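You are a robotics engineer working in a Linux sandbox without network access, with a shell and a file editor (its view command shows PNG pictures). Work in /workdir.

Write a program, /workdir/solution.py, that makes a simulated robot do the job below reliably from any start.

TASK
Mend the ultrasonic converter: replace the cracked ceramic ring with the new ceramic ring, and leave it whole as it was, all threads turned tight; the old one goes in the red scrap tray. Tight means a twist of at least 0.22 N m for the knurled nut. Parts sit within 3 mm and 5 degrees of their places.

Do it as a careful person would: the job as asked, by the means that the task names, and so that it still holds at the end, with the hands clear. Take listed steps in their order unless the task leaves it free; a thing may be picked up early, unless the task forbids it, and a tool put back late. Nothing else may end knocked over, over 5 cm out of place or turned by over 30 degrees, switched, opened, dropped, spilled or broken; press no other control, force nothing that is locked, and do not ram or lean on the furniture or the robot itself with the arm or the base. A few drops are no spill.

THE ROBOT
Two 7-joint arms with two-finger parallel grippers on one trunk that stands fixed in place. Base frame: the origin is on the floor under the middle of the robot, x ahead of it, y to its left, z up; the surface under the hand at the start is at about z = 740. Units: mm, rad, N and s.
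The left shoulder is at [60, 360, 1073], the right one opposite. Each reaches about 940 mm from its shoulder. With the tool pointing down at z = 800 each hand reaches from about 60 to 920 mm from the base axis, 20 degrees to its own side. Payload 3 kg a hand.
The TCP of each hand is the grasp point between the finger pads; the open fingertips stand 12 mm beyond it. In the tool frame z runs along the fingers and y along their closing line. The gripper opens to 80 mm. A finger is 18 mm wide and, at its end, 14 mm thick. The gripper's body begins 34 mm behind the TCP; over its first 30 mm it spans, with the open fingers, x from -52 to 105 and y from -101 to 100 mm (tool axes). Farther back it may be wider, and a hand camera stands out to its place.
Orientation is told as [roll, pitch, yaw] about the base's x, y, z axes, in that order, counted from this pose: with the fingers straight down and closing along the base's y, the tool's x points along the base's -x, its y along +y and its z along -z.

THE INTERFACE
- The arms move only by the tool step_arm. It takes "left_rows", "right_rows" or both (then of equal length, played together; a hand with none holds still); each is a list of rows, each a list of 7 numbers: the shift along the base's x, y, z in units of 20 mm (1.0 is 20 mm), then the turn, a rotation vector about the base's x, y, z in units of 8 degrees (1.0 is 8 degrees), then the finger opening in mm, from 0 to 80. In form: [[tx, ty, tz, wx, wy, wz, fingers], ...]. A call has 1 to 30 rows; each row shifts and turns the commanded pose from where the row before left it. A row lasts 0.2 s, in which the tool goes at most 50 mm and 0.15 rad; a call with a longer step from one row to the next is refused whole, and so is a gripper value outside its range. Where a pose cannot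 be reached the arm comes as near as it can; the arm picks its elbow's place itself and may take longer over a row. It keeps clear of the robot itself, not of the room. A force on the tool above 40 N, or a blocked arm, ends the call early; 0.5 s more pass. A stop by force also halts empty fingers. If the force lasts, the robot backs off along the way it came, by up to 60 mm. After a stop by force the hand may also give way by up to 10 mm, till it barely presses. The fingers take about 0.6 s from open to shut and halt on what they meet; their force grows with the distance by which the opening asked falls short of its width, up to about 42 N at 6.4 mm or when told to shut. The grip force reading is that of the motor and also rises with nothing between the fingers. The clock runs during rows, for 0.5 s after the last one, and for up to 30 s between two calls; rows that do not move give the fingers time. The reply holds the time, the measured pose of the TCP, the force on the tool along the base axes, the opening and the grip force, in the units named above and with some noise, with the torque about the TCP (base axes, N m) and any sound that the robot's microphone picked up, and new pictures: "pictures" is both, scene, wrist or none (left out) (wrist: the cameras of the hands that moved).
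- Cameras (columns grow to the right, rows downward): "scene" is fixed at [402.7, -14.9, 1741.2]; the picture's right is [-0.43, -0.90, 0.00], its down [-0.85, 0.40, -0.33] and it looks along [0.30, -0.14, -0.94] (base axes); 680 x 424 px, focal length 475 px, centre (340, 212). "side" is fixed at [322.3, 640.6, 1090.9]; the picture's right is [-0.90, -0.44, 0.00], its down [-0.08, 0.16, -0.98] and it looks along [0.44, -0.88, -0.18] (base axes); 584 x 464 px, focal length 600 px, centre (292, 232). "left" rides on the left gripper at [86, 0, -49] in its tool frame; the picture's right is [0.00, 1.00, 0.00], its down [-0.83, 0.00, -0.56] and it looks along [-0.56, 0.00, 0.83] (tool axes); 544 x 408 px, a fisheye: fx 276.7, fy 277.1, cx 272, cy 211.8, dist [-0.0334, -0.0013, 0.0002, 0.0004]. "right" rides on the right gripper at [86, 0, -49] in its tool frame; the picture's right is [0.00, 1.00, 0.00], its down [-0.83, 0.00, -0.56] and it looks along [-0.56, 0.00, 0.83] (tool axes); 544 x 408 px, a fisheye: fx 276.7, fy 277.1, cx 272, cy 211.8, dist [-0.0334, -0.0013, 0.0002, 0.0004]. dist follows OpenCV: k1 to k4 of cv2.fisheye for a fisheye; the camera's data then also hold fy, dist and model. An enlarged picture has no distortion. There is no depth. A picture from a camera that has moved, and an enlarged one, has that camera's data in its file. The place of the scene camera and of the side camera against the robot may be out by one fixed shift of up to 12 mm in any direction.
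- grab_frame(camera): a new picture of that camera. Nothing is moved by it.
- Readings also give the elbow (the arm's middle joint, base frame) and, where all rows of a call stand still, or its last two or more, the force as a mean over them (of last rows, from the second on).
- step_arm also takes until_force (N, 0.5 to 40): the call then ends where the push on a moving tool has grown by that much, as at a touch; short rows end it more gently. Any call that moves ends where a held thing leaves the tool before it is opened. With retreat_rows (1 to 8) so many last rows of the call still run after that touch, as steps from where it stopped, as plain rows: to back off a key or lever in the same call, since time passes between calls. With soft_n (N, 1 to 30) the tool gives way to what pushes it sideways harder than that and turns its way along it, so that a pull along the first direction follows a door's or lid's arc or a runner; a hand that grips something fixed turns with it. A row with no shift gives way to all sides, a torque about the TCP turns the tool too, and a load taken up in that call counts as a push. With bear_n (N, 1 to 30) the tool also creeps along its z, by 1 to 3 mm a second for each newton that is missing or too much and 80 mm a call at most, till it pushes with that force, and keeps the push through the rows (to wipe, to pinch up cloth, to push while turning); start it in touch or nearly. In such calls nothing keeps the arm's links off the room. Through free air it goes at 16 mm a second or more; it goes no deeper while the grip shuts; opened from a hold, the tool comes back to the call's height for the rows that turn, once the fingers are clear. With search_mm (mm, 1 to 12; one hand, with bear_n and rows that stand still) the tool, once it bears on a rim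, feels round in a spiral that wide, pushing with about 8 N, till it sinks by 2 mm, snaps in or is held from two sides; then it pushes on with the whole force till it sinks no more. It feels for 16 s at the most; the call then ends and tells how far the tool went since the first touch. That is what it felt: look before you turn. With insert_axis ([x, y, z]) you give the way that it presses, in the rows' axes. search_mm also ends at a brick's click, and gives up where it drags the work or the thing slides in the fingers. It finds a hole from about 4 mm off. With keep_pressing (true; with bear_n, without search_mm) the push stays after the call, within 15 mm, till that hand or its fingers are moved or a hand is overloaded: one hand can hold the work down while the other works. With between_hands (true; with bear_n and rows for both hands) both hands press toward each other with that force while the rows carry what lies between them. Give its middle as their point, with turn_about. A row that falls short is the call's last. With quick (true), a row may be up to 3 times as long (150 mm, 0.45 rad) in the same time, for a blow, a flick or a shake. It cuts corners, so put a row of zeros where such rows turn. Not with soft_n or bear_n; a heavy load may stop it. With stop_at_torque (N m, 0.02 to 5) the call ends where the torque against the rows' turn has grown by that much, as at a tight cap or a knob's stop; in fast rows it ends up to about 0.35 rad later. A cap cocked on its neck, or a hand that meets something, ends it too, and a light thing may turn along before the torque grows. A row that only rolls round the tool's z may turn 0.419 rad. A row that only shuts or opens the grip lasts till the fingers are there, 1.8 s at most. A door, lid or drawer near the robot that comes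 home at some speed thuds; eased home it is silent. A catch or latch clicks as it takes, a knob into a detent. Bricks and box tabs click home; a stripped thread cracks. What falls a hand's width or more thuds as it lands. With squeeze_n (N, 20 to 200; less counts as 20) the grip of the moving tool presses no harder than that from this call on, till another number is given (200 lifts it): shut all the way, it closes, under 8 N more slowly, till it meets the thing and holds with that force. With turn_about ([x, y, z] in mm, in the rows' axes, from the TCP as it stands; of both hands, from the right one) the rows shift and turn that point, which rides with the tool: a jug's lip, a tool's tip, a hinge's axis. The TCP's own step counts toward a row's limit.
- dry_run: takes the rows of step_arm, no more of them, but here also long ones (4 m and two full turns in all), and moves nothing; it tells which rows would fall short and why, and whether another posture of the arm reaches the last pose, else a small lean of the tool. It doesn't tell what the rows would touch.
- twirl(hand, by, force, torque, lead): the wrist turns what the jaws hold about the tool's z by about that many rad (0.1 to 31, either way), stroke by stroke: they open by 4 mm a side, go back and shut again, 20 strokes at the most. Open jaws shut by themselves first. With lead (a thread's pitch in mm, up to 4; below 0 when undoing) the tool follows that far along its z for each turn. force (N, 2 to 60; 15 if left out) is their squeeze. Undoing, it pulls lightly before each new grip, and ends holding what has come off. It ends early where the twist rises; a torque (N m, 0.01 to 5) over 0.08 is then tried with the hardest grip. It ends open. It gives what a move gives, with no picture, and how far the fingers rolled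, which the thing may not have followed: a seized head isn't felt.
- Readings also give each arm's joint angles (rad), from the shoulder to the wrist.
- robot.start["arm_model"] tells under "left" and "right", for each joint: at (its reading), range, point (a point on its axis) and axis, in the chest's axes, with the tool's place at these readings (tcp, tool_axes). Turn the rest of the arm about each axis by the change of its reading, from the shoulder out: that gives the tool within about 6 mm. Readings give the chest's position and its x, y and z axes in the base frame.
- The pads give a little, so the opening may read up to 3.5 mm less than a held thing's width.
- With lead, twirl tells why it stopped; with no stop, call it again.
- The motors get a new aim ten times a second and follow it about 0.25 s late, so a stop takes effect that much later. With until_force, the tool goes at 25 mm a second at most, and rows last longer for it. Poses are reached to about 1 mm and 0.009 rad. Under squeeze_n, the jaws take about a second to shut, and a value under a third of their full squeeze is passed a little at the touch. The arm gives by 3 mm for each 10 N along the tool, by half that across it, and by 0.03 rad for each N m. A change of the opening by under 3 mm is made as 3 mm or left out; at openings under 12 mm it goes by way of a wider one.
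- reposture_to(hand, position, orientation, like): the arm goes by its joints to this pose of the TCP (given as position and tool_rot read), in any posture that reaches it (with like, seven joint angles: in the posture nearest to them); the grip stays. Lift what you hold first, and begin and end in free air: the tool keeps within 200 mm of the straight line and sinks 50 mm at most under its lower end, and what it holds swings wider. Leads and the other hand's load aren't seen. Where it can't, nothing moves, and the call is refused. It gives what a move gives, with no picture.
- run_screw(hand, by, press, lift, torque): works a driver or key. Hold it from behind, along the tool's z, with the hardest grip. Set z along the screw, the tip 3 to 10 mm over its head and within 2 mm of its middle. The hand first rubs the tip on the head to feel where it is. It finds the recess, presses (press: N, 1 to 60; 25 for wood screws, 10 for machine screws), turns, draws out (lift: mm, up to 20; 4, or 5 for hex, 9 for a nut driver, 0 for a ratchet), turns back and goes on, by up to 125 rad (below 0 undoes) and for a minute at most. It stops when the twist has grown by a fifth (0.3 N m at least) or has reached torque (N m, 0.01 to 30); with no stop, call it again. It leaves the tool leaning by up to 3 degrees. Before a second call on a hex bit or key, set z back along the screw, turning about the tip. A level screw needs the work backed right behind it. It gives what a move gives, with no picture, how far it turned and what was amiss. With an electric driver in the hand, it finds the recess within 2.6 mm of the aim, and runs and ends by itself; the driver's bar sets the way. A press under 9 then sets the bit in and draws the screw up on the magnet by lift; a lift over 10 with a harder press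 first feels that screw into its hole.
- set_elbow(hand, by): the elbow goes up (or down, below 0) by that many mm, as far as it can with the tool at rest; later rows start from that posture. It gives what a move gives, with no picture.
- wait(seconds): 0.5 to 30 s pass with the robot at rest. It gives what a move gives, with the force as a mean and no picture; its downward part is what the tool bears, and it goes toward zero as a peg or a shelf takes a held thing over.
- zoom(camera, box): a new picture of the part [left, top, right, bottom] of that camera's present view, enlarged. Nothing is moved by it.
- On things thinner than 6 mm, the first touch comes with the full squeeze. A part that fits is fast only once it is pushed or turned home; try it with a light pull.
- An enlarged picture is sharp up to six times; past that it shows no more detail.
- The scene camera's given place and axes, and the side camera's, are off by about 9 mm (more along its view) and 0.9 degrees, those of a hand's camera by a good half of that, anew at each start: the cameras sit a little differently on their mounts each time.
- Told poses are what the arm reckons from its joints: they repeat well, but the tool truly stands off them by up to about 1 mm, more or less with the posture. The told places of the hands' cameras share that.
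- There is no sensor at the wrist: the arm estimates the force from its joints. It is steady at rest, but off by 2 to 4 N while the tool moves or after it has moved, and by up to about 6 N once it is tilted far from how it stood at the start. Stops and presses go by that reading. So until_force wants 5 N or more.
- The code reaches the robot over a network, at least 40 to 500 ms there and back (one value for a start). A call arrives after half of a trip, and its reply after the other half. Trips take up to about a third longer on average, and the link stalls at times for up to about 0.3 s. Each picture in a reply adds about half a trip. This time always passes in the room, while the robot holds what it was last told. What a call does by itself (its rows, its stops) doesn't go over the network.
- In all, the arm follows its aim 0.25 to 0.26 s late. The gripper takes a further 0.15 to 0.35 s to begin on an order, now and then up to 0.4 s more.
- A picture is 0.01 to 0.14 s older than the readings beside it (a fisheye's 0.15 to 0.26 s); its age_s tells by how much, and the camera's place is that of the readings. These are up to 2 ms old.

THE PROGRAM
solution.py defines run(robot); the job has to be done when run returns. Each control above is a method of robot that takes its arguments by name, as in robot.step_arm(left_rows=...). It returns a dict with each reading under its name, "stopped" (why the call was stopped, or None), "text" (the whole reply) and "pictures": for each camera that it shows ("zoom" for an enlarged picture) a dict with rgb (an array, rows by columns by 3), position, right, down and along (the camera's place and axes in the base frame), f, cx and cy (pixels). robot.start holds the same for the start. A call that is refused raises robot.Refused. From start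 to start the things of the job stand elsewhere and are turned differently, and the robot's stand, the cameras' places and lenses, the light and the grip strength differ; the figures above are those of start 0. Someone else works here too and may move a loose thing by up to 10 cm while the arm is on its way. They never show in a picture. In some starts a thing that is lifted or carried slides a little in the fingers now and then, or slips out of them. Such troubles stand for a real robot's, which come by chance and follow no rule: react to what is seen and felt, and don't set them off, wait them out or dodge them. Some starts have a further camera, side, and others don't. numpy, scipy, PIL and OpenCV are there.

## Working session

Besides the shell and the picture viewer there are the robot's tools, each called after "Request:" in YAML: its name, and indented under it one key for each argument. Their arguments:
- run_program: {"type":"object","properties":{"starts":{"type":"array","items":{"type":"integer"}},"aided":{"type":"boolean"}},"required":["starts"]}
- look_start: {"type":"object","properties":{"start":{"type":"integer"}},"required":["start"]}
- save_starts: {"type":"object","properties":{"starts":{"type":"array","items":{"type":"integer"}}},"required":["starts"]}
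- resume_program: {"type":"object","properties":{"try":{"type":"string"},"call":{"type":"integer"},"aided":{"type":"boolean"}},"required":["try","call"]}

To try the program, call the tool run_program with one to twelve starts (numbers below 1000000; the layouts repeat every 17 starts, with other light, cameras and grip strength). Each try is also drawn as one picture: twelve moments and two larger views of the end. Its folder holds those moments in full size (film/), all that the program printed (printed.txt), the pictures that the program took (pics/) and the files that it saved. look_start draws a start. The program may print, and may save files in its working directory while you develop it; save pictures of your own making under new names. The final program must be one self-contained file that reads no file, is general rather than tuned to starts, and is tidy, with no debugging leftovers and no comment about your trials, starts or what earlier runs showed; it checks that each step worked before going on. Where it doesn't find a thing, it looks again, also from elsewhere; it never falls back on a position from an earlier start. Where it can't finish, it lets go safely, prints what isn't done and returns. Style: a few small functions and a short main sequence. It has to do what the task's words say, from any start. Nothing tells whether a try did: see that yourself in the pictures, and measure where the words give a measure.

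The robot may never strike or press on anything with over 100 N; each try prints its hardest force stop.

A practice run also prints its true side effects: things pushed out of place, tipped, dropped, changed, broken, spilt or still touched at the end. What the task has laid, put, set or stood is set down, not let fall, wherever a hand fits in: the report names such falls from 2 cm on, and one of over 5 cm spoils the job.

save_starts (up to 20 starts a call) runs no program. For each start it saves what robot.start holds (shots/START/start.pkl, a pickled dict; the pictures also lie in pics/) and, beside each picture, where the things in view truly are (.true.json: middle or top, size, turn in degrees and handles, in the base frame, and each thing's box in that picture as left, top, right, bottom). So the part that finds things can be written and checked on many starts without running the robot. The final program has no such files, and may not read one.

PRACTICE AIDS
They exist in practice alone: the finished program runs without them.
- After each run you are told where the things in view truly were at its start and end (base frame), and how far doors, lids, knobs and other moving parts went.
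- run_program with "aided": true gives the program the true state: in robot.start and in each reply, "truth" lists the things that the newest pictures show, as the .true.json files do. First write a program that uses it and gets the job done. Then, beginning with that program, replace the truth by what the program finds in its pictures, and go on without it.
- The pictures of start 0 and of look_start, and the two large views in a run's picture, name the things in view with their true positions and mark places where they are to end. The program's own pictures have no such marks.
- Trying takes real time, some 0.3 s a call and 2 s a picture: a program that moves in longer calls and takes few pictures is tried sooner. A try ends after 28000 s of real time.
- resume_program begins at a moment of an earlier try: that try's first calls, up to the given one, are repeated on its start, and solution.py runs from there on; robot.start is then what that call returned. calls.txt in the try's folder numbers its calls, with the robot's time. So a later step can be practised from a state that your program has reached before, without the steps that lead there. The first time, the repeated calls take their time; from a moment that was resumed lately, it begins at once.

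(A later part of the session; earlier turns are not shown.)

```bash
cd /workdir && sed -n 322,385p runs/035_start104/log.txt | grep -v "zoom$" | cut -c1-200; echo; sed -n 280,335p runs/035_start103/log.txt | grep -v "zoom$" | cut -c1-170
```

```text
= is_the_cracked_one -> False 
> put_aside electrode
>> on_stud electrode
       209 t=536 r step_ 11x->48  p=[769.7, -59.4, 190.8] r=[-0.3, 0.0, 0.1] F=[-0.1, -0.4, -0.6] w=47.8/0.1   
       210 t=537 r step_ 1x->48 {'pictures': 'wrist'} p=[769.5, -59.0, 190.6] r=[-0.1, 0.0, 0.2] F=[0.1, -0.1, -0.3] w=47.8/0.1   
=== fit_foot ((2, (19, 7.5))) [770.2, -59.0] -> (0.64, [771.4, -58.9, 95.0]) 0.5s
== on_stud -> (., [771.4, -58.9, 95.0]) 
>> free_place right electrode [770.2, -59.0]
       212 t=540 r step_ 6x->48  p=[599.7, -59.1, 300.1] r=[0.2, -0.1, 0.1] F=[0.5, 0.6, -0.6] w=47.8/0.0   
       213 t=541 r step_ 1x->48 {'pictures': 'wrist'} p=[600.1, -59.0, 300.4] r=[0.2, 0.0, 0.1] F=[0.4, 0.1, 0.0] w=47.8/0.2   
== free_place -> ([690.2, -399.0], [0.0, 0.0, 0.0]) 
       214 t=543 r step_ 6x->48  p=[769.7, -59.5, 189.6] r=[0.2, 0.2, -0.3] F=[-0.3, -1.1, -1.0] w=47.8/0.0   
>> take_off electrode [771.4, -58.9, 95.0]
=== tab_angle [770.2, -59.0, 96.0] -> 3.1 0.2s
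>>> reach_for electrode Grasp(right [770.2, -59.0, 96.0] [746.5, -58.1, 113.0] [0.0, 0.0, -2.2])
       215 t=545 r step_ 1x->28  p=[746.1, -58.1, 190.9] r=[0.2, 0.1, -2.2] F=[1.2, 0.1, -1.4] w=27.8/0.1   
       216 t=548 r step_ 11x->28 {'until_force': 8} p=[746.0, -57.9, 137.7] r=[0.2, 0.1, -2.2] F=[0.5, -0.5, 0.7] w=27.8/0.0   
       217 t=549 r step_ 3x->28 {'until_force': 8} p=[746.9, -58.2, 123.2] r=[-0.3, -0.1, -2.2] F=[-0.3, -0.8, 0.4] w=27.8/0.1   
       218 t=551 r step_ 5x->28 {'until_force': 5} p=[747.0, -58.1, 113.8] r=[-0.2, -0.1, -2.2] F=[-0.7, -1.1, 1.0] w=27.8/0.1   
       219 t=552 r step_ 1x->0  p=[747.0, -58.0, 114.1] r=[-0.2, -0.1, -2.2] F=[-0.6, -0.8, 1.6] w=11.2/35.7   
       220 t=554 r step_ 7x->0  p=[746.6, -58.4, 128.6] r=[-0.2, -0.1, -2.2] F=[-1.8, -1.6, -1.3] w=10.8/36.3   
       221 t=556 r step_ 4x->0  p=[746.6, -57.8, 153.1] r=[-0.1, 0.2, -2.5] F=[-0.2, -1.7, -0.8] w=10.8/36.5   
>>> check_below electrode
       222 t=556 r step_ 1x->0 {'pictures': 'wrist'} p=[746.7, -58.0, 152.9] r=[0.0, 0.3, -2.7] F=[0.2, -1.9, -0.5] w=10.8/35.6   
==== fit_foot ((8, (19, 7.5))) [770.2, -59.0] -> (0.55, [770.7, -59.0, 88.0]) 0.1s
       224 t=558 r step_ 3x->0  p=[746.6, -58.5, 170.7] r=[-0.2, -0.2, -2.1] F=[0.0, -1.1, -1.8] w=10.8/36.0   
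>> set_down right [690.2, -399.0] [0.0, 0.0, 0.0]
       225 t=561 r step_ 11x->0  p=[666.8, -399.3, 169.6] r=[0.1, 0.1, -0.1] F=[1.3, 1.7, -0.2] w=10.8/36.3   
       226 t=568 r step_ 30x->0 {'until_force': 8} p=[667.9, -399.4, 25.0] r=[0.0, 0.0, -0.2] F=[-1.1, 0.4, 4.3] w=10.8/35.6   
       227 t=569 r step_ 5x->0 {'until_force': 5} p=[667.9, -399.5, 24.9] r=[0.1, 0.1, -0.2] F=[0.1, 0.0, -0.2] w=10.8/35.9 stopped in row 3 (right hand): the force on the tool changed by as much as w
       228 t=571 r step_ 8x->0 {'until_force': 7} p=[668.2, -399.4, 24.9] r=[0.1, 0.1, -0.1] F=[0.2, 0.0, -0.2] w=10.8/36.1 stopped in row 4 (right hand): the force on the tool changed by as much as w
## Setback: something is in the way of the electrode
       229 t=575 r step_ 19x->0  p=[667.1, -399.3, 169.2] r=[0.0, 0.1, -0.1] F=[0.8, -1.0, -2.2] w=10.8/35.9   
> free_place right electrode [690.2, -399.3]
       230 t=577 r step_ 6x->0  p=[576.8, -399.2, 317.0] r=[0.0, 0.1, -0.2] F=[1.1, 0.2, -1.9] w=10.8/36.1   
       231 t=578 r step_ 1x->0 {'pictures': 'wrist'} p=[576.6, -399.1, 317.2] r=[0.0, 0.1, -0.1] F=[1.0, 0.0, -1.7] w=10.8/36.0   
= free_place -> ([690.2, -399.3], [0.0, 0.0, 0.0]) 
> set_down right [690.2, -399.3] [0.0, 0.0, 0.0]
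       232 t=580 r step_ 6x->0  p=[667.1, -399.0, 170.8] r=[0.0, 0.0, -0.1] F=[-0.1, -1.1, -0.7] w=10.8/35.5   
       233 t=587 r step_ 30x->0 {'until_force': 8} p=[667.6, -398.9, 24.7] r=[0.0, -0.2, 0.1] F=[1.2, -0.3, 3.9] w=10.8/35.7   
       234 t=588 r step_ 5x->0 {'until_force': 5} p=[667.7, -398.9, 24.7] r=[0.0, -0.2, 0.2] F=[0.6, 0.2, 0.2] w=10.8/36.1 stopped in row 2 (right hand): the force on the tool changed by as much as wa
       235 t=590 r step_ 8x->0 {'until_force': 7} p=[667.6, -398.9, 24.7] r=[0.0, -0.2, 0.2] F=[0.7, 0.1, 0.1] w=10.8/35.5 stopped in row 4 (right hand): the force on the tool changed by as much as wa
       236 t=591 r step_ 1x->22  p=[667.7, -398.9, 24.7] r=[0.0, -0.2, 0.2] F=[0.8, 0.1, 0.0] w=21.8/0.0   
       237 t=592 r step_ 5x->22  p=[666.9, -399.6, 189.8] r=[0.0, -0.1, 0.2] F=[0.4, -0.4, -1.1] w=21.8/0.0   
> put_aside electrode
>> on_stud electrode
       238 t=595 r step_ 11x->22  p=[770.5, -59.6, 190.2] r=[-0.1, -0.1, 0.1] F=[0.1, -1.7, -1.6] w=21.8/0.0   
       239 t=596 r step_ 1x->22 {'pictures': 'wrist'} p=[770.3, -59.5, 189.8] r=[0.0, -0.2, 0.2] F=[-0.5, -1.1, -1.7] w=21.8/0.1   
=== fit_foot ((2, (19, 7.5))) [770.2, -59.0] -> (0.62, [770.8, -58.7, 94.0]) 0.5s
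== on_stud -> (., None) 
>> locate electrode
       241 t=600 r step_ 11x->22  p=[690.7, -399.5, 220.6] r=[0.1, 0.2, -0.2] F=[1.3, -0.3, -0.4] w=21.8/0.0   
       242 t=601 r step_ 1x->22 {'pictures': 'wrist'} p=[690.7, -398.8, 221.1] r=[0.0, 0.3, -0.2] F=[1.2, -0.9, -0.8] w=21.8/0.0   
=== spot_parts electrode -> ([689.2, -398.7]) 0.2s
       243 t=602 r step_ 1x->22 {'pictures': 'wrist'} p=[690.7, -398.8, 221.1] r=[0.0, 0.3, -0.2] F=[1.2, -1.0, -0.8] w=21.8/0.0   
=== fit_foot ((2, (19, 7.5))) [689.2, -398.7] -> (0.93, [690.4, -397.8, 0.0]) 0.1s
=== tab_angle [690.4, -397.8, 0.0] -> -0.03 0.2s
== locate -> ([690.4, -397.8, 0.0], -0.03, .) 
> is_the_cracked_one lower ring
= is_the_cracked_one -> True 

>> free_place right upper ring [770.3, -61.4]
       180 t=452 r step_ 6x->48  p=[599.7, -61.9, 299.8] r=[-0.3, -0.3, -0.1] F=[-0.2, 0.6, -1.4] w=47.6/0.0   
       181 t=453 r step_ 1x->48 {'pictures': 'wrist'} p=[599.9, -61.6, 300.9] r=[-0.3, -0.2, -0.1] F=[-1.0, -0.2, -2.0] w=47.6/0.1   
== free_place -> ([830.3, -361.4], [0.0, 0.0, 0.0]) 
       182 t=456 r step_ 6x->48  p=[770.2, -62.0, 190.3] r=[-0.1, 0.0, -0.1] F=[-1.1, -1.0, -1.5] w=47.6/0.0   
>> take_off upper ring [770.5, -61.2, 98.0]
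>>> loosen
       183 t=459 r step_ 12x->62  p=[768.4, -61.6, 190.9] r=[0.2, -0.1, 90.2] F=[0.4, -0.1, -1.9] w=61.6/0.0   
       184 t=462 r step_ 14x->62 {'until_force': 8} p=[767.7, -61.3, 123.8] r=[0.2, -0.1, 90.0] F=[0.0, 0.1, 0.3] w=61.6/0.0   
       185 t=464 r step_ 5x->62 {'until_force': 5} p=[767.9, -61.0, 113.7] r=[-0.2, 0.2, 90.0] F=[-0.7, -1.9, -2.1] w=61.6/0.0   
       186 t=469 r step_ 1x->0  p=[767.1, -61.3, 114.3] r=[0.0, -0.1, 90.0] F=[-2.9, -0.9, -0.2] w=39.8/42.0   
       187 t=471 r step_ 1x->62  p=[767.1, -61.3, 114.4] r=[0.0, -0.1, 90.0] F=[1.1, 0.1, -2.2] w=61.8/0.1   
       188 t=472 r step_ 4x->62  p=[768.2, -61.6, 160.6] r=[0.0, -0.1, 90.0] F=[-1.1, 0.1, -0.9] w=61.8/0.0   
>>> reach_for upper ring Grasp(right [770.3, -61.4, 98.0] [770.3, -61.4, 112.5] [0.0, 0.0, 0.0])
       189 t=475 r step_ 12x->54  p=[770.6, -61.2, 160.6] r=[-0.2, -0.2, -0.5] F=[-1.2, 0.5, -0.4] w=53.8/0.1   
       190 t=477 r step_ 5x->54 {'until_force': 8} p=[770.2, -61.6, 137.8] r=[-0.2, -0.1, 0.3] F=[0.3, 0.4, -1.3] w=53.8/0.0   
       191 t=478 r step_ 3x->54 {'until_force': 8} p=[770.4, -61.6, 122.8] r=[-0.2, 0.0, -0.2] F=[-0.6, 0.6, 0.1] w=53.8/0.1   
       192 t=480 r step_ 5x->54 {'until_force': 5} p=[770.4, -61.6, 113.4] r=[-0.2, 0.0, -0.2] F=[0.3, 1.5, 0.0] w=53.8/0.0   
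       193 t=482 r step_ 1x->0  p=[770.3, -61.5, 113.3] r=[0.1, 0.3, -0.2] F=[-0.2, 1.7, -1.2] w=36.8/41.7   
       194 t=484 r step_ 7x->0  p=[770.0, -61.5, 127.8] r=[0.1, 0.3, 0.3] F=[-0.9, 0.2, -1.9] w=36.8/41.9   
       195 t=485 r step_ 3x->0  p=[770.3, -61.9, 150.1] r=[-0.3, -0.2, -0.2] F=[0.0, 1.1, -1.0] w=36.8/41.8   
>>> check_below upper ring
       196 t=486 r step_ 1x->0 {'pictures': 'wrist'} p=[770.3, -61.9, 149.9] r=[-0.3, -0.2, -0.2] F=[0.0, 1.2, -0.9] w=36.8/41.7   
==== fit_foot ((2, (19, 7.5))) [770.3, -61.4] -> (0.56, [770.1, -61.2, 94.0]) 0.1s
       198 t=488 r step_ 6x->0 {'until_force': 8} p=[770.1, -61.6, 120.7] r=[0.1, 0.0, 0.2] F=[-0.4, 0.5, 0.7] w=36.8/42.4   
       199 t=489 r step_ 5x->0 {'until_force': 5} p=[770.0, -61.5, 113.2] r=[0.1, -0.1, 0.1] F=[0.4, -0.5, 2.0] w=36.8/42.0   
       200 t=490 r step_ 1x->48  p=[769.9, -61.7, 111.8] r=[0.1, -0.1, 0.1] F=[0.1, -0.3, 0.6] w=47.8/0.0   
       201 t=492 r step_ 5x->48  p=[769.8, -61.7, 160.3] r=[0.1, -0.1, 0.1] F=[0.1, 0.2, -2.2] w=47.8/0.1   
>>>> loosen
       202 t=495 r step_ 12x->62  p=[767.3, -61.3, 160.3] r=[0.1, 0.2, 90.1] F=[0.2, -0.6, -0.5] w=61.8/0.1   
       203 t=497 r step_ 8x->62 {'until_force': 8} p=[767.5, -61.0, 124.4] r=[0.1, 0.2, 89.9] F=[0.7, 0.4, -0.2] w=61.8/0.1   
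       204 t=499 r step_ 5x->62 {'until_force': 5} p=[767.9, -61.3, 113.7] r=[-0.2, -0.2, 89.9] F=[-0.7, -0.2, -0.9] w=61.8/0.1   
       205 t=505 r step_ 1x->0  p=[767.2, -60.9, 114.5] r=[0.0, -0.3, 90.0] F=[-2.5, 0.6, 2.1] w=39.9/41.9   
       206 t=506 r step_ 1x->62  p=[767.8, -61.9, 113.5] r=[0.0, -0.3, 90.0] F=[0.2, 0.7, -0.9] w=61.9/0.0   
       207 t=507 r step_ 4x->62  p=[767.4, -61.8, 161.3] r=[0.0, -0.3, 89.9] F=[1.2, 0.7, -0.7] w=61.9/0.0   
## Setback: the electrode came up with the upper ring
       208 t=508 r step_ 2x->62  p=[766.8, -61.2, 190.1] r=[-0.3, 0.1, 90.0] F=[-0.1, 0.3, -2.4] w=61.9/0.1   
> put_aside upper ring
>> on_stud upper ring
       209 t=511 r step_ 12x->62  p=[770.4, -60.6, 190.5] r=[0.1, -0.2, -0.1] F=[0.1, 0.0, 0.0] w=61.9/0.1   
       210 t=512 r step_ 1x->62 {'pictures': 'wrist'} p=[770.4, -60.8, 190.4] r=[0.1, -0.1, 0.1] F=[0.1, -0.3, 0.1] w=61.9/0.1   
=== fit_foot ((8, (19, 7.5))) [770.3, -61.4] -> (0.63, [769.3, -61.4, 98.0]) 0.5s
== on_stud -> (., [769.3, -61.4, 98.0]) 
>> free_place right upper ring [770.3, -61.4]
       212 t=515 r step_ 6x->62  p=[601.9, -60.6, 299.8] r=[0.0, 0.0, 0.0] F=[0.0, 1.3, -0.6] w=61.9/0.1   
       213 t=517 r step_ 1x->62 {'pictures': 'wrist'} p=[601.2, -61.2, 301.1] r=[0.0, 0.0, 0.0] F=[0.9, 0.4, -0.7] w=61.9/0.0   
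== free_place -> ([830.3, -361.4], [0.0, 0.0, 0.0]) 
       214 t=519 r step_ 6x->62  p=[771.0, -61.0, 190.0] r=[0.0, 0.1, 0.0] F=[0.0, 0.0, -1.9] w=61.9/0.1   
>> take_off upper ring [769.3, -61.4, 98.0]
>>> loosen
       215 t=522 r step_ 12x->62  p=[767.7, -61.0, 190.7] r=[0.0, 0.3, 89.9] F=[0.5, 1.8, 0.0] w=61.9/0.1   
       216 t=526 r step_ 14x->62 {'until_force': 8} p=[767.3, -60.9, 123.0] r=[0.0, 0.3, 89.7] F=[-1.8, 0.0, -0.6] w=61.9/0.1   
       217 t=528 r step_ 5x->62 {'until_force': 5} p=[767.5, -60.8, 113.8] r=[-0.4, -0.1, 90.2] F=[1.0, 0.8, -0.8] w=61.9/0.0   
       218 t=533 r step_ 1x->0  p=[767.1, -60.9, 114.3] r=[-0.2, -0.1, 90.2] F=[1.3, -0.3, 1.9] w=39.9/41.9   
```

```bash
cd /workdir && ls && cat src/a_head.py src/b_vision.py
```

```text
__pycache__
build.sh
dev_tail.py
ed.py
exp.py
exp2.py
lib0.py
load.py
mounts.pkl
pics
runs
scen
scen.py
sheet.py
shots
solution.py
src
src_bak_027
src_bak_035
start0
summ.py
t1.py
t10.py
t11.py
t12.py
t2.py
t3.py
t4.py
t5.py
t6.py
t7.py
t8.py
t9.py
t_hue.py
t_knob.py
t_room.py
t_up.py
t_up2.py
top.py
v
vis0.py
"""Mends the ultrasonic converter: strips it down to the cracked ring, swaps that, and builds it up again.

Lengths are in mm and angles in rad. x and y are those of the base frame; z counts from the table top.
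"""
from collections import namedtuple
from itertools import product

import cv2
import numpy as np
from scipy import ndimage
from scipy.optimize import least_squares
from scipy.spatial.transform import Rotation

# Hues are log(red / green) and log(blue / green), counted from the hue of the table, and a tolerance.
GREEN, BLUE, RED = (0.0, 0.0, 0.13), (-0.19, 0.69, 0.3), (1.32, 0.19, 0.55)
STEEL, CREAM, COPPER = (0.24, 0.21, 0.12), (0.3, -0.01, 0.11), (0.77, -0.45, 0.35)

# rims: the (height, radii) of the circles seen from above, the broad face first; seat: the height of the
# part's foot in the converter; grip: the height of the TCP over that foot; width: what the jaws close on.
Part = namedtuple('Part', 'name rims hue seat grip width')
RING_RIMS = ((8, (19, 7.5)),)
COVER = Part('cover', ((78, (28, 10)), (94, (10, 6))), BLUE, 72, 91.5, 20)
NUT = Part('nut', ((14, (15, 5.4)),), STEEL, 124, 15.5, 30)
BLOCK = Part('back block', ((18, (19, 7.5)),), STEEL, 106, 17, 38)
UPPER_RING = Part('upper ring', RING_RIMS, CREAM, 98, 14.5, 38)
ELECTRODE = Part('electrode', ((2, (19, 7.5)),), COPPER, 96, 17, 12)
LOWER_RING = Part('lower ring', RING_RIMS, CREAM, 88, 14.5, 38)
NEW_RING = LOWER_RING._replace(name='new ring')
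STACK = (COVER, NUT, BLOCK, UPPER_RING, ELECTRODE, LOWER_RING)
# The rims of the parts whose two sides differ, as they lie upside down, and how far they then lean.
UPTURNED = {NUT: (((10.3, (15,)), (14, (5.4,))), 0.0), ELECTRODE: (((8.7, (19, 7.5)),), 0.37)}

TABLE_Z = 740.0                 # in the base frame, until a touch tells it better
KNOB_TOP, STUD_TIP, TAB_RADIUS = 166, 140, 23.7
TRAY_FLOOR, TRAY_RIM = 4, 30
SUPPORTS = (0, TRAY_FLOOR, 10)  # a loose part lies on the table, in the tray or on the stand's foot
THREAD_START = 133              # where the nut's foot rests before it is turned
PITCH = 1.5                     # how far the nut goes in one turn
TWIST = 0.32                    # the N m to which it is tightened
FINGERTIP = 12                  # how far the fingers reach beyond the TCP
CLEAR = STUD_TIP + 12           # of a part's foot, where it passes over the stud
HIGH = 190                      # of the TCP, where the empty hand clears everything
HANDOVER = 250                  # of the hands, where they lie level
TRIES = 8


class Setback(Exception):
    """A step did not work out, and may be tried again."""


class Unfinished(Exception):
    """A step failed for good."""


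# ---------------------------------------------------------------- seeing

def heading(angle):
    return np.array([np.cos(angle), np.sin(angle)])


def direction(vector):
    return np.arctan2(vector[1], vector[0])


def wrapped(angle):
    return (angle + np.pi) % (2 * np.pi) - np.pi


def distance(a, b):
    return np.linalg.norm(np.subtract(a, b), axis=-1)


def project(cam, points):
    """The pixels at which a camera sees points."""
    rays = np.asarray(points, float) - cam['position']
    x, y, z = rays @ cam['right'], rays @ cam['down'], rays @ cam['along']
    if cam.get('model') == 'fisheye':
        r = np.hypot(x, y) + 1e-9
        angle = np.arctan2(r, z)
        scale = angle * np.polyval([*cam['dist'][::-1], 1], angle ** 2) / r
    else:
        scale = 1 / np.maximum(z, 1e-3)
    return np.stack([cam['cx'] + cam['f'] * scale * x, cam['cy'] + cam.get('fy', cam['f']) * scale * y], -1)


def placed(picture, table_z, hue):
    """The picture as a camera whose height counts from the table top, with the hue that the table has in it."""
    return dict(picture, position=np.subtract(picture['position'], [0, 0, table_z]), table_hue=hue)


def remounted(cam, mount):
    """The camera, shifted and turned along its own axes by the six numbers of mount."""
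    axes = np.column_stack([cam['right'], cam['down'], cam['along']])
    right, down, along = (axes @ Rotation.from_rotvec(mount[3:]).as_matrix()).T
    return dict(cam, position=cam['position'] + axes @ mount[:3], right=right, down=down, along=along)


def plane(xy, z, reach, step):
    """A level square grid of points round xy."""
    offsets = np.arange(-round(reach / step), round(reach / step) + 1) * step
    x, y = np.meshgrid(xy[0] + offsets, xy[1] + offsets, indexing='ij')
    return np.stack([x, y, np.full(x.shape, z)], -1)


def colours(cam, grid):
    """The logarithms of red, green and blue where the camera sees a grid of points."""
    pixels = project(cam, grid).astype(np.float32)
    return np.log(cv2.remap(cam['rgb'].astype(np.float32), pixels, None, cv2.INTER_LINEAR) + 8)


def hues(cam, grid):
    seen = colours(cam, grid)
    return seen[..., ::2] - seen[..., 1:2] - cam.get('table_hue', 0)


def shows(cam, grid, hue):
    return distance(hues(cam, grid), hue[:2]) < hue[2]


def table_hue(picture):
    """The hue of the green table as this camera renders it."""
    seen = hues(picture, plane((680, -50), TABLE_Z, 250, 4))
    return np.median(seen[(seen[..., 0] < -0.1) & (seen[..., 1] < -0.05)], axis=0)


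def rim_map(cam, rims, xy, foot, reach, step):
    """How well the picture's edges follow these circles, from 0 to 1, for each middle on a grid round xy."""
    maps = []
    for height, radii in rims:
        pad = int(max(radii) / step) + 6
        view = colours(cam, plane(xy, foot + height, (round(reach / step) + pad) * step, step))
        gx, gy = np.gradient(cv2.GaussianBlur(view, (0, 0), 1.2), axis=(0, 1))
        xx, yy, cross = (gx * gx).sum(2), (gy * gy).sum(2), 2 * (gx * gy).sum(2)
        strength = xx + yy + 0.025 ** 2
        x, y = np.mgrid[-pad:pad + 1, -pad:pad + 1]
        band = sum(np.exp(-0.5 * (np.hypot(x, y) - r / step) ** 2) / np.sqrt(r) for r in radii)
        band, angle = band / band.sum(), 2 * np.arctan2(y, x)
        match = (cv2.filter2D((xx - yy) / strength, -1, band * np.cos(angle))
                 + cv2.filter2D(cross / strength, -1, band * np.sin(angle)))
        maps.append(match[pad:-pad, pad:-pad])
    return np.mean(maps, 0)


def fit_rims(cam, rims, xy, foot, reach, step=0.25):
    """The best match of the circles within reach of xy, and their middle there."""
    match = rim_map(cam, rims, xy, foot, reach, step)
    best = np.unravel_index(match.argmax(), match.shape)
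    near = distance(np.moveaxis(np.indices(match.shape), 0, -1), best) < 4
    top = ndimage.center_of_mass(near * (np.maximum(match - 0.8 * match.max(), 0) + 1e-9))
    return match.max(), xy + (np.array(top) - len(match) // 2) * step


def fit_foot(cam, rims, xy, heights, reach):
    """The best match of the circles for a foot near xy at one of these heights, and that foot."""
    fits = [(*fit_rims(cam, rims, xy, z, reach), z) for z in heights]
    score, xy, z = max(fits, key=lambda fit: fit[0])
    return score, np.array([*xy, z])


def face(part, foot):
    """A grid over the part's broad face, and which of its points lie well inside that face."""
    height, (outer, inner) = part.rims[0]
    grid = plane(foot, foot[2] + height, outer, 0.5)
    radius = distance(grid[..., :2], foot[:2])
    return grid, (radius > inner + 2) & (radius < outer - 2)


def has_hue(cam, part, foot):
    grid, inside = face(part, foot)
    return shows(cam, grid, part.hue)[inside].mean() > 0.4


def find_part(cam, part, xy, heights, reach):
    """The foot of the part, if the picture shows its shape and hue near xy at one of these heights, else None."""
    score, foot = fit_foot(cam, part.rims, xy, heights, reach)
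    return foot if score > 0.4 and has_hue(cam, part, foot) else None


def find_upturned(cam, part, xy, tab):
    """The foot of the part, if it lies near xy and looks more like being upside down than upright, else None."""
    if part in UPTURNED:
        rims, lean = UPTURNED[part]
        pivot, level = np.array([*xy, rims[0][0]]), Rotation.from_rotvec([*(lean * heading(tab + np.pi / 2)), 0]).apply
        axes = {axis: level(cam[axis]) for axis in ('right', 'down', 'along')}
        score, foot = fit_foot(dict(cam, position=pivot + level(cam['position'] - pivot), **axes), rims, xy, SUPPORTS, 8)
        if score > max(fit_foot(cam, part.rims, xy, SUPPORTS, 8)[0], 0.5):
            return foot
    return None


def is_cracked(cam, ring, foot):
    """Whether dark lines cross the ring's face, left and right of where stud and tab may hide it."""
    grid, inside = face(ring, foot)
    across = heading(direction(foot - cam['position']) + np.pi / 2)
    light = colours(cam, grid)[..., 1][inside & (abs((grid - foot)[..., :2] @ across) > 10)]
    return np.mean(light < np.median(light) - 0.5) > 0.01


def tab_angle(cam, foot):
    """The direction in which the electrode's tab stands from its middle. If none shows, the stud hides it."""
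    angles = np.radians(np.arange(0, 360, 0.25))[:, None]
    outline = [(u, 2) for u in np.arange(20, 24.5, 0.5)] + [(24.5, z) for z in np.arange(1, 17)]

    def coppery(sides):
        u, z, v = np.array([(*point, side) for point in outline for side in sides]).T
        x, y = u * np.cos(angles) - v * np.sin(angles), u * np.sin(angles) + v * np.cos(angles)
        hue = hues(cam, np.stack([x, y, z + 0 * x], -1) + foot)
        return np.clip((hue[..., 0] - hue[..., 1] - 0.45) / 0.3, 0, 1).mean(1)

    match = coppery(np.arange(-5.75, 6, 0.5)) + coppery([-5.7, -5.1, 5.1, 5.7]) - coppery([-6.9, -6.3, 6.3, 6.9])
    match = ndimage.gaussian_filter1d(match, 3, mode='wrap')
    return angles[match.argmax(), 0] if match.max() > 0.5 else direction(foot - cam['position'])


def spot_cover(cams):
    """Roughly where the blue cover stands: the upright column that is blue in most pictures, or None."""
    grids = [plane((700, 0), z, 450, 4) for z in (80, 100, 120, 140)]
    blue = np.mean([shows(cam, grid, BLUE) for cam in cams for grid in grids], 0)
    blue = ndimage.uniform_filter(blue, 9)
    return grids[0][np.unravel_index(blue.argmax(), blue.shape)][:2] if blue.max() > 0.5 else None


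def fit_mount(views, xy):
    """How the hand camera truly sits and where the knob is, from pictures of it; also the typical misfit."""
    fitted = np.array([0, 0, 0, 0, 0, 0, *xy], float)
    for reach, step in ((24, 0.5), (5, 0.25), (2, 0.2)):
        cams = [remounted(view, fitted[:6]) for view in views]
        knobs = [fit_rims(cam, COVER.rims[1:], fitted[6:], COVER.seat, reach, step)[1] for cam in cams]
        pixels = [project(cam, [*knob, KNOB_TOP]) for cam, knob in zip(cams, knobs)]

        def misfit(guess):
            knob = [*guess[6:], KNOB_TOP]
            off = [(project(remounted(view, guess[:6]), knob) - pixel) * distance(view['position'], knob) / view['f']
                   for view, pixel in zip(views, pixels)]
            return np.concatenate([*off, guess[:3] / 25, guess[3:6] * 25])

        fit = least_squares(misfit, fitted, loss='soft_l1', f_scale=0.2, x_scale='jac')
        fitted = fit.x
    return fitted[:6], fitted[6:], np.percentile(abs(fit.fun[:-6]), 80)


def spot_parts(cam, part):
    """The places on the table at which the picture seems to show such a part."""
    middle, radius = cam['position'][:2], part.rims[0][1][0]
    match = rim_map(cam, part.rims, middle, 1, 340, 1)
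    places = []
    for xy in plane(middle, 0, 340, 1)[(match > 0.4) & (match == ndimage.maximum_filter(match, 21)), :2]:
        around = plane(xy, 0, radius + 35, 2)
        lies_free = np.mean(shows(cam, around, GREEN) | shows(cam, around, RED)) > 0.3
        is_knob = part != COVER and shows(cam, plane(xy, 0, radius + 8, 2), BLUE).mean() > 0.3
        if lies_free and not is_knob and has_hue(cam, part, [*xy, 1]):
            places.append(xy)
    return places


def hull(mask):
    """The convex hull of the mask's largest patch."""
    labels, count = ndimage.label(mask)
    filled = np.zeros(mask.shape, np.uint8)
    if count:
        patch = np.argwhere(labels == 1 + np.bincount(labels.ravel())[1:].argmax())
        cv2.fillConvexPoly(filled, cv2.convexHull(patch[:, ::-1].astype(np.int32)), 1)
    return filled > 0


def spot_tray(cam):
    """The middle of the red tray, or None."""
    grid = plane(cam['position'], TRAY_RIM, 400, 2)
    inside = grid[hull(shows(cam, grid, RED)), :2].astype(np.float32)
    return np.array(cv2.minAreaRect(inside)[0]) if len(inside) > 2000 else None


class Room:
    """What stands on the table in one picture, as maps of the distance to it (below 0 within it)."""
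    STEP = 2

    def __init__(self, cam, without=None):
        self.grid = plane(cam['position'], 0, 520, self.STEP)
        pixels = project(cam, self.grid)
        in_view = ((pixels > 2) & (pixels < np.array(cam['rgb'].shape[1::-1]) - 3)).all(-1)
        bare = shows(cam, self.grid, GREEN)
        table, tray = hull(bare) & in_view, hull(shows(cam, self.grid, RED))
        things = ndimage.binary_opening(table & ~bare & ~ndimage.binary_dilation(tray), iterations=2)
        if without is not None:
            things &= ~self.outline(cam, *without)
        labels, _ = ndimage.label(things)
        large = np.bincount(labels.ravel())[labels] * self.STEP ** 2 > 3500
        rim = hull(shows(cam, self.grid + [0, 0, TRAY_RIM], RED))
        self.tall = self.distances(things & large)
        self.low = self.distances(things | rim & ~ndimage.binary_erosion(rim, iterations=3))
        self.bare = self.distances(things | tray)
        self.edge = self.distances(~table)

    def outline(self, cam, part, xy):
        """The piece of the table that a part at xy hides, with a margin."""
        height, radius = max(part.rims[-1][0], 18), part.rims[0][1][0] + (13 if part == ELECTRODE else 7)
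        eye = cam['position']
        scales = eye[2] / (eye[2] - np.linspace(0, height, 8))
        return np.any([distance(self.grid[..., :2], eye[:2] + s * (xy - eye[:2])) < s * radius for s in scales], 0)

    def distances(self, taken):
        return (ndimage.distance_transform_edt(~taken) - ndimage.distance_transform_edt(taken)) * self.STEP

    def least(self, distances, points):
        cells = ((np.array(points)[:, :2] - self.grid[0, 0, :2]) / self.STEP).round().astype(int).clip(0, len(self.grid) - 1)
        return distances[tuple(cells.T)].min()

    def clearance(self, xy, turn, width):
        """How far the hand at xy, opened for that width, stays from everything: its body from tall things only."""
        body = [*product((-52, -20, 10, 40), np.linspace(-101, 101, 9), [-34]), *product((70, 105), (-40, 0, 40), [-34])]
        fingers = [(x, side * (width / 2 + y), 0) for x in (-9, 9) for side in (-1, 1) for y in (5, 15, 26)]
        return min(self.least(distances, np.array(points) @ tool_axes(turn).T + [*xy, 0])
                   for distances, points in ((self.tall, body), (self.low, fingers)))
```

```bash
cd /workdir && cat src/c_arm.py
```

```text
# ---------------------------------------------------------------- moving

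def tool_axes(turn):
    """The tool's axes as columns, for [roll, pitch, yaw]."""
    return Rotation.from_euler('xyz', turn).as_matrix() @ np.diag([-1.0, 1.0, -1.0])


def upright(yaw):
    return np.array([0.0, 0.0, yaw])


class Arm:
    """One arm with its gripper and camera.

    A pose is x, y, z, roll, pitch and yaw. Its point is the middle of the jaws or, with a part in hand, that part's foot.
    """

    def __init__(self, robot, side):
        self.robot, self.side = robot, side
        model = robot.start['arm_model'][side]
        self.shoulder = np.add(model['point'][0], robot.start['chest position'])
        self.sense = round(model['axis'][0][2])     # the arms are mirror images
        self.yaw_range = np.sort(-self.sense * np.array(model['range'][6]))     # counted from the arm's bearing
        self.table_z, self.table_hue = TABLE_Z, table_hue(robot.start['pictures'][side])
        self.mount = np.zeros(6)
        self.opening, self.load, self.offset = 80, None, np.zeros(3)
        self.note(robot.start, halted=True)

    def note(self, reply, halted):
        """Takes in a reply. Where a call halted, the robot's aim is where the tool got to."""
        self.reply = reply
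        turn, joints = np.array(reply[f'{self.side}_tool_rot']), reply[f'{self.side}_joint angles']
        wound = self.sense * (joints[0] + joints[2] - joints[6])
        turn[2] = wound + wrapped(turn[2] - wound)
        point = reply[f'{self.side}_position'] + tool_axes(turn) @ self.offset - [0, 0, self.table_z]
        self.pose = np.concatenate([point, turn])
        if halted:
            self.aim = self.pose.copy()

    def shift_point(self, by):
        """Moves the point of the poses along the tool's axes."""
        for pose in (self.aim, self.pose):
            pose[:3] += tool_axes(pose[3:]) @ by
        self.offset = self.offset + by

    def step(self, rows, pictures='none', **options):
        rows = [[*map(float, row), float(self.opening)] for row in rows]
        reply = self.robot.step_arm(**{f'{self.side}_rows': rows}, pictures=pictures, **options)
        self.note(reply, halted=bool(reply['stopped']) or 'bear_n' in options)
        if self.load and not self.holds(self.load):
            raise Setback(f'the {self.load.name} slipped from the fingers')
        return reply['stopped']

    def move(self, xy=None, z=None, turn=None, speed=170, feel=None):
        """Goes straight to a pose, and tells whether it was stopped. With feel (N) a touch stops it."""
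        goal = self.aim.copy()
        for where, value in ((slice(2), xy), (2, z), (slice(3, 6), turn)):
            if value is not None:
                goal[where] = value
        origin = self.aim + ((self.pose - self.aim) / 2).clip(-1, 1)     # keeps small errors from adding up
        seconds = max(distance(goal[:3], origin[:3]) / speed, abs(goal - origin)[3:].sum() / 0.7)
        poses = np.linspace(origin, goal, int(seconds / 0.2) + 2)
        shifts = np.diff(poses[:, :3] - tool_axes(poses[:, 3:]) @ self.offset, axis=0)
        turns = [Rotation.from_euler('xyz', turn) for turn in poses[:, 3:]]
        rows = [[*shift / 20, *(end * start.inv()).as_rotvec(degrees=True) / 8]
                for shift, start, end in zip(shifts, turns, turns[1:])]
        self.aim = goal
        options = {'until_force': feel} if feel else {}
        return any(self.step(rows[first:first + 30], **options) for first in range(0, len(rows), 30))

    def go(self, xy=None, z=None, turn=None, speed=170, feel=None):
        """Moves through free air, and makes sure that the tool arrives."""
        if self.move(xy, z, turn, speed, feel):
            raise Setback(f'the {self.side} hand met something')
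        if distance(self.pose[:3], self.aim[:3]) > 6 or distance(self.pose[3:], self.aim[3:]) > 0.06:
            self.aim = self.pose.copy()
            raise Setback(f'the {self.side} hand fell short')

    def rise(self, z, speed=170):
        if self.aim[2] < z:
            self.go(z=z, speed=speed)

    def lower(self, z):
        """Feels its way down until the tool bears on something, or is at z; tells how far it stays above z."""
        if self.aim[2] > z + 12:
            self.move(z=z + 10, speed=25, feel=8)
        if self.move(z=z, speed=12, feel=5):
            self.move(z=z, speed=8, feel=7)
        return self.pose[2] - z

    def grip(self, opening):
        self.opening = min(opening, 80)
        self.step([np.zeros(6)])

    def holds(self, part):
        width, force = self.reply[f'{self.side}_gripper_width'], self.reply[f'{self.side}_finger_force']
        return force > 8 and abs(width - (part.width - 1)) < 2.5

    def seize(self, part, foot):
        """Shuts the fingers on the part whose foot is at that point; they centre it between them."""
        self.grip(0)
        if not self.holds(part):
            raise Setback(f'the fingers missed the {part.name}')
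        self.load = part
        self.shift_point((foot - self.pose[:3]) @ tool_axes(self.pose[3:]) * [1, 0, 1])

    def release(self):
        part, self.load = self.load, None
        self.shift_point(-self.offset * [1, 0, 1])
        self.grip(part.width + 10)

    def twirl(self, by, torque):
        """Turns the nut with the hardest grip, and tells whether the twist rose to that torque."""
        reply = self.robot.twirl(hand=self.side, by=by, force=60, torque=torque, lead=PITCH * np.sign(by))
        self.note(reply, halted=True)
        self.opening = 0 if self.holds(NUT) else NUT.width + 16
        return 'torque asked' in (reply['stopped'] or '')

    def camera(self, picture):
        """A picture of this hand's camera, with its place put right."""
        return remounted(placed(picture, self.table_z, self.table_hue), self.mount)

    def picture(self, point=None, radius=45):
        """A picture from the hand at rest: the whole view, or what lies within radius of a point."""
        self.step([np.zeros(6)], pictures='wrist')
        whole = self.reply['pictures'][self.side]
        if point is None:
            return whole
        cam, size = self.camera(whole), np.array(whole['rgb'].shape[1::-1])
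        half = min(int(radius * cam['f'] / distance(cam['position'], point)), size[1] // 2)
        u, v = project(cam, point).clip(half, size - half).astype(int).tolist()
        return self.robot.zoom(camera=self.side, box=[u - half, v - half, u + half, v + half])['pictures']['zoom']

    def look(self, point=None, radius=45):
        return self.camera(self.picture(point, radius))

    def bearing(self, xy):
        return direction(xy - self.shoulder[:2])

    def unwound(self, xy, yaw):
        """The same direction as yaw, counted within the wrist's range over xy."""
        middle = self.bearing(xy) + self.yaw_range.mean()
        return middle + wrapped(yaw - middle)

    def reaches(self, xy, z, turn):
        """Whether the wrist comes there with the elbow still bent, and can turn the hand that way."""
        along = tool_axes(turn)[:, 2]
        out = np.array([*xy, z + self.table_z]) - 207 * along - self.shoulder
        stretch = np.hypot(out @ along, np.linalg.norm(np.cross(out, along)) - 88)
        return 330 < stretch < 708 and self.yaw_range[0] + 0.4 < turn[2] - self.bearing(xy) < self.yaw_range[1] - 0.4

    def towards(self, xy, z=HIGH):
        """The place nearest to xy over which the upright hand comes with ease at height z."""
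        radius = 88 + np.sqrt(688 ** 2 - (z + self.table_z + 207 - self.shoulder[2]) ** 2)
        return self.shoulder[:2] + heading(self.bearing(xy)) * min(distance(xy, self.shoulder[:2]), radius)

    def rest(self):
        """Takes the hand up and out to its own side."""
        home = np.array([480, self.shoulder[1]])
        if distance(self.aim[:2], home) > 10:
            self.rise(HIGH)
            self.go(home, 360, upright(0))
```

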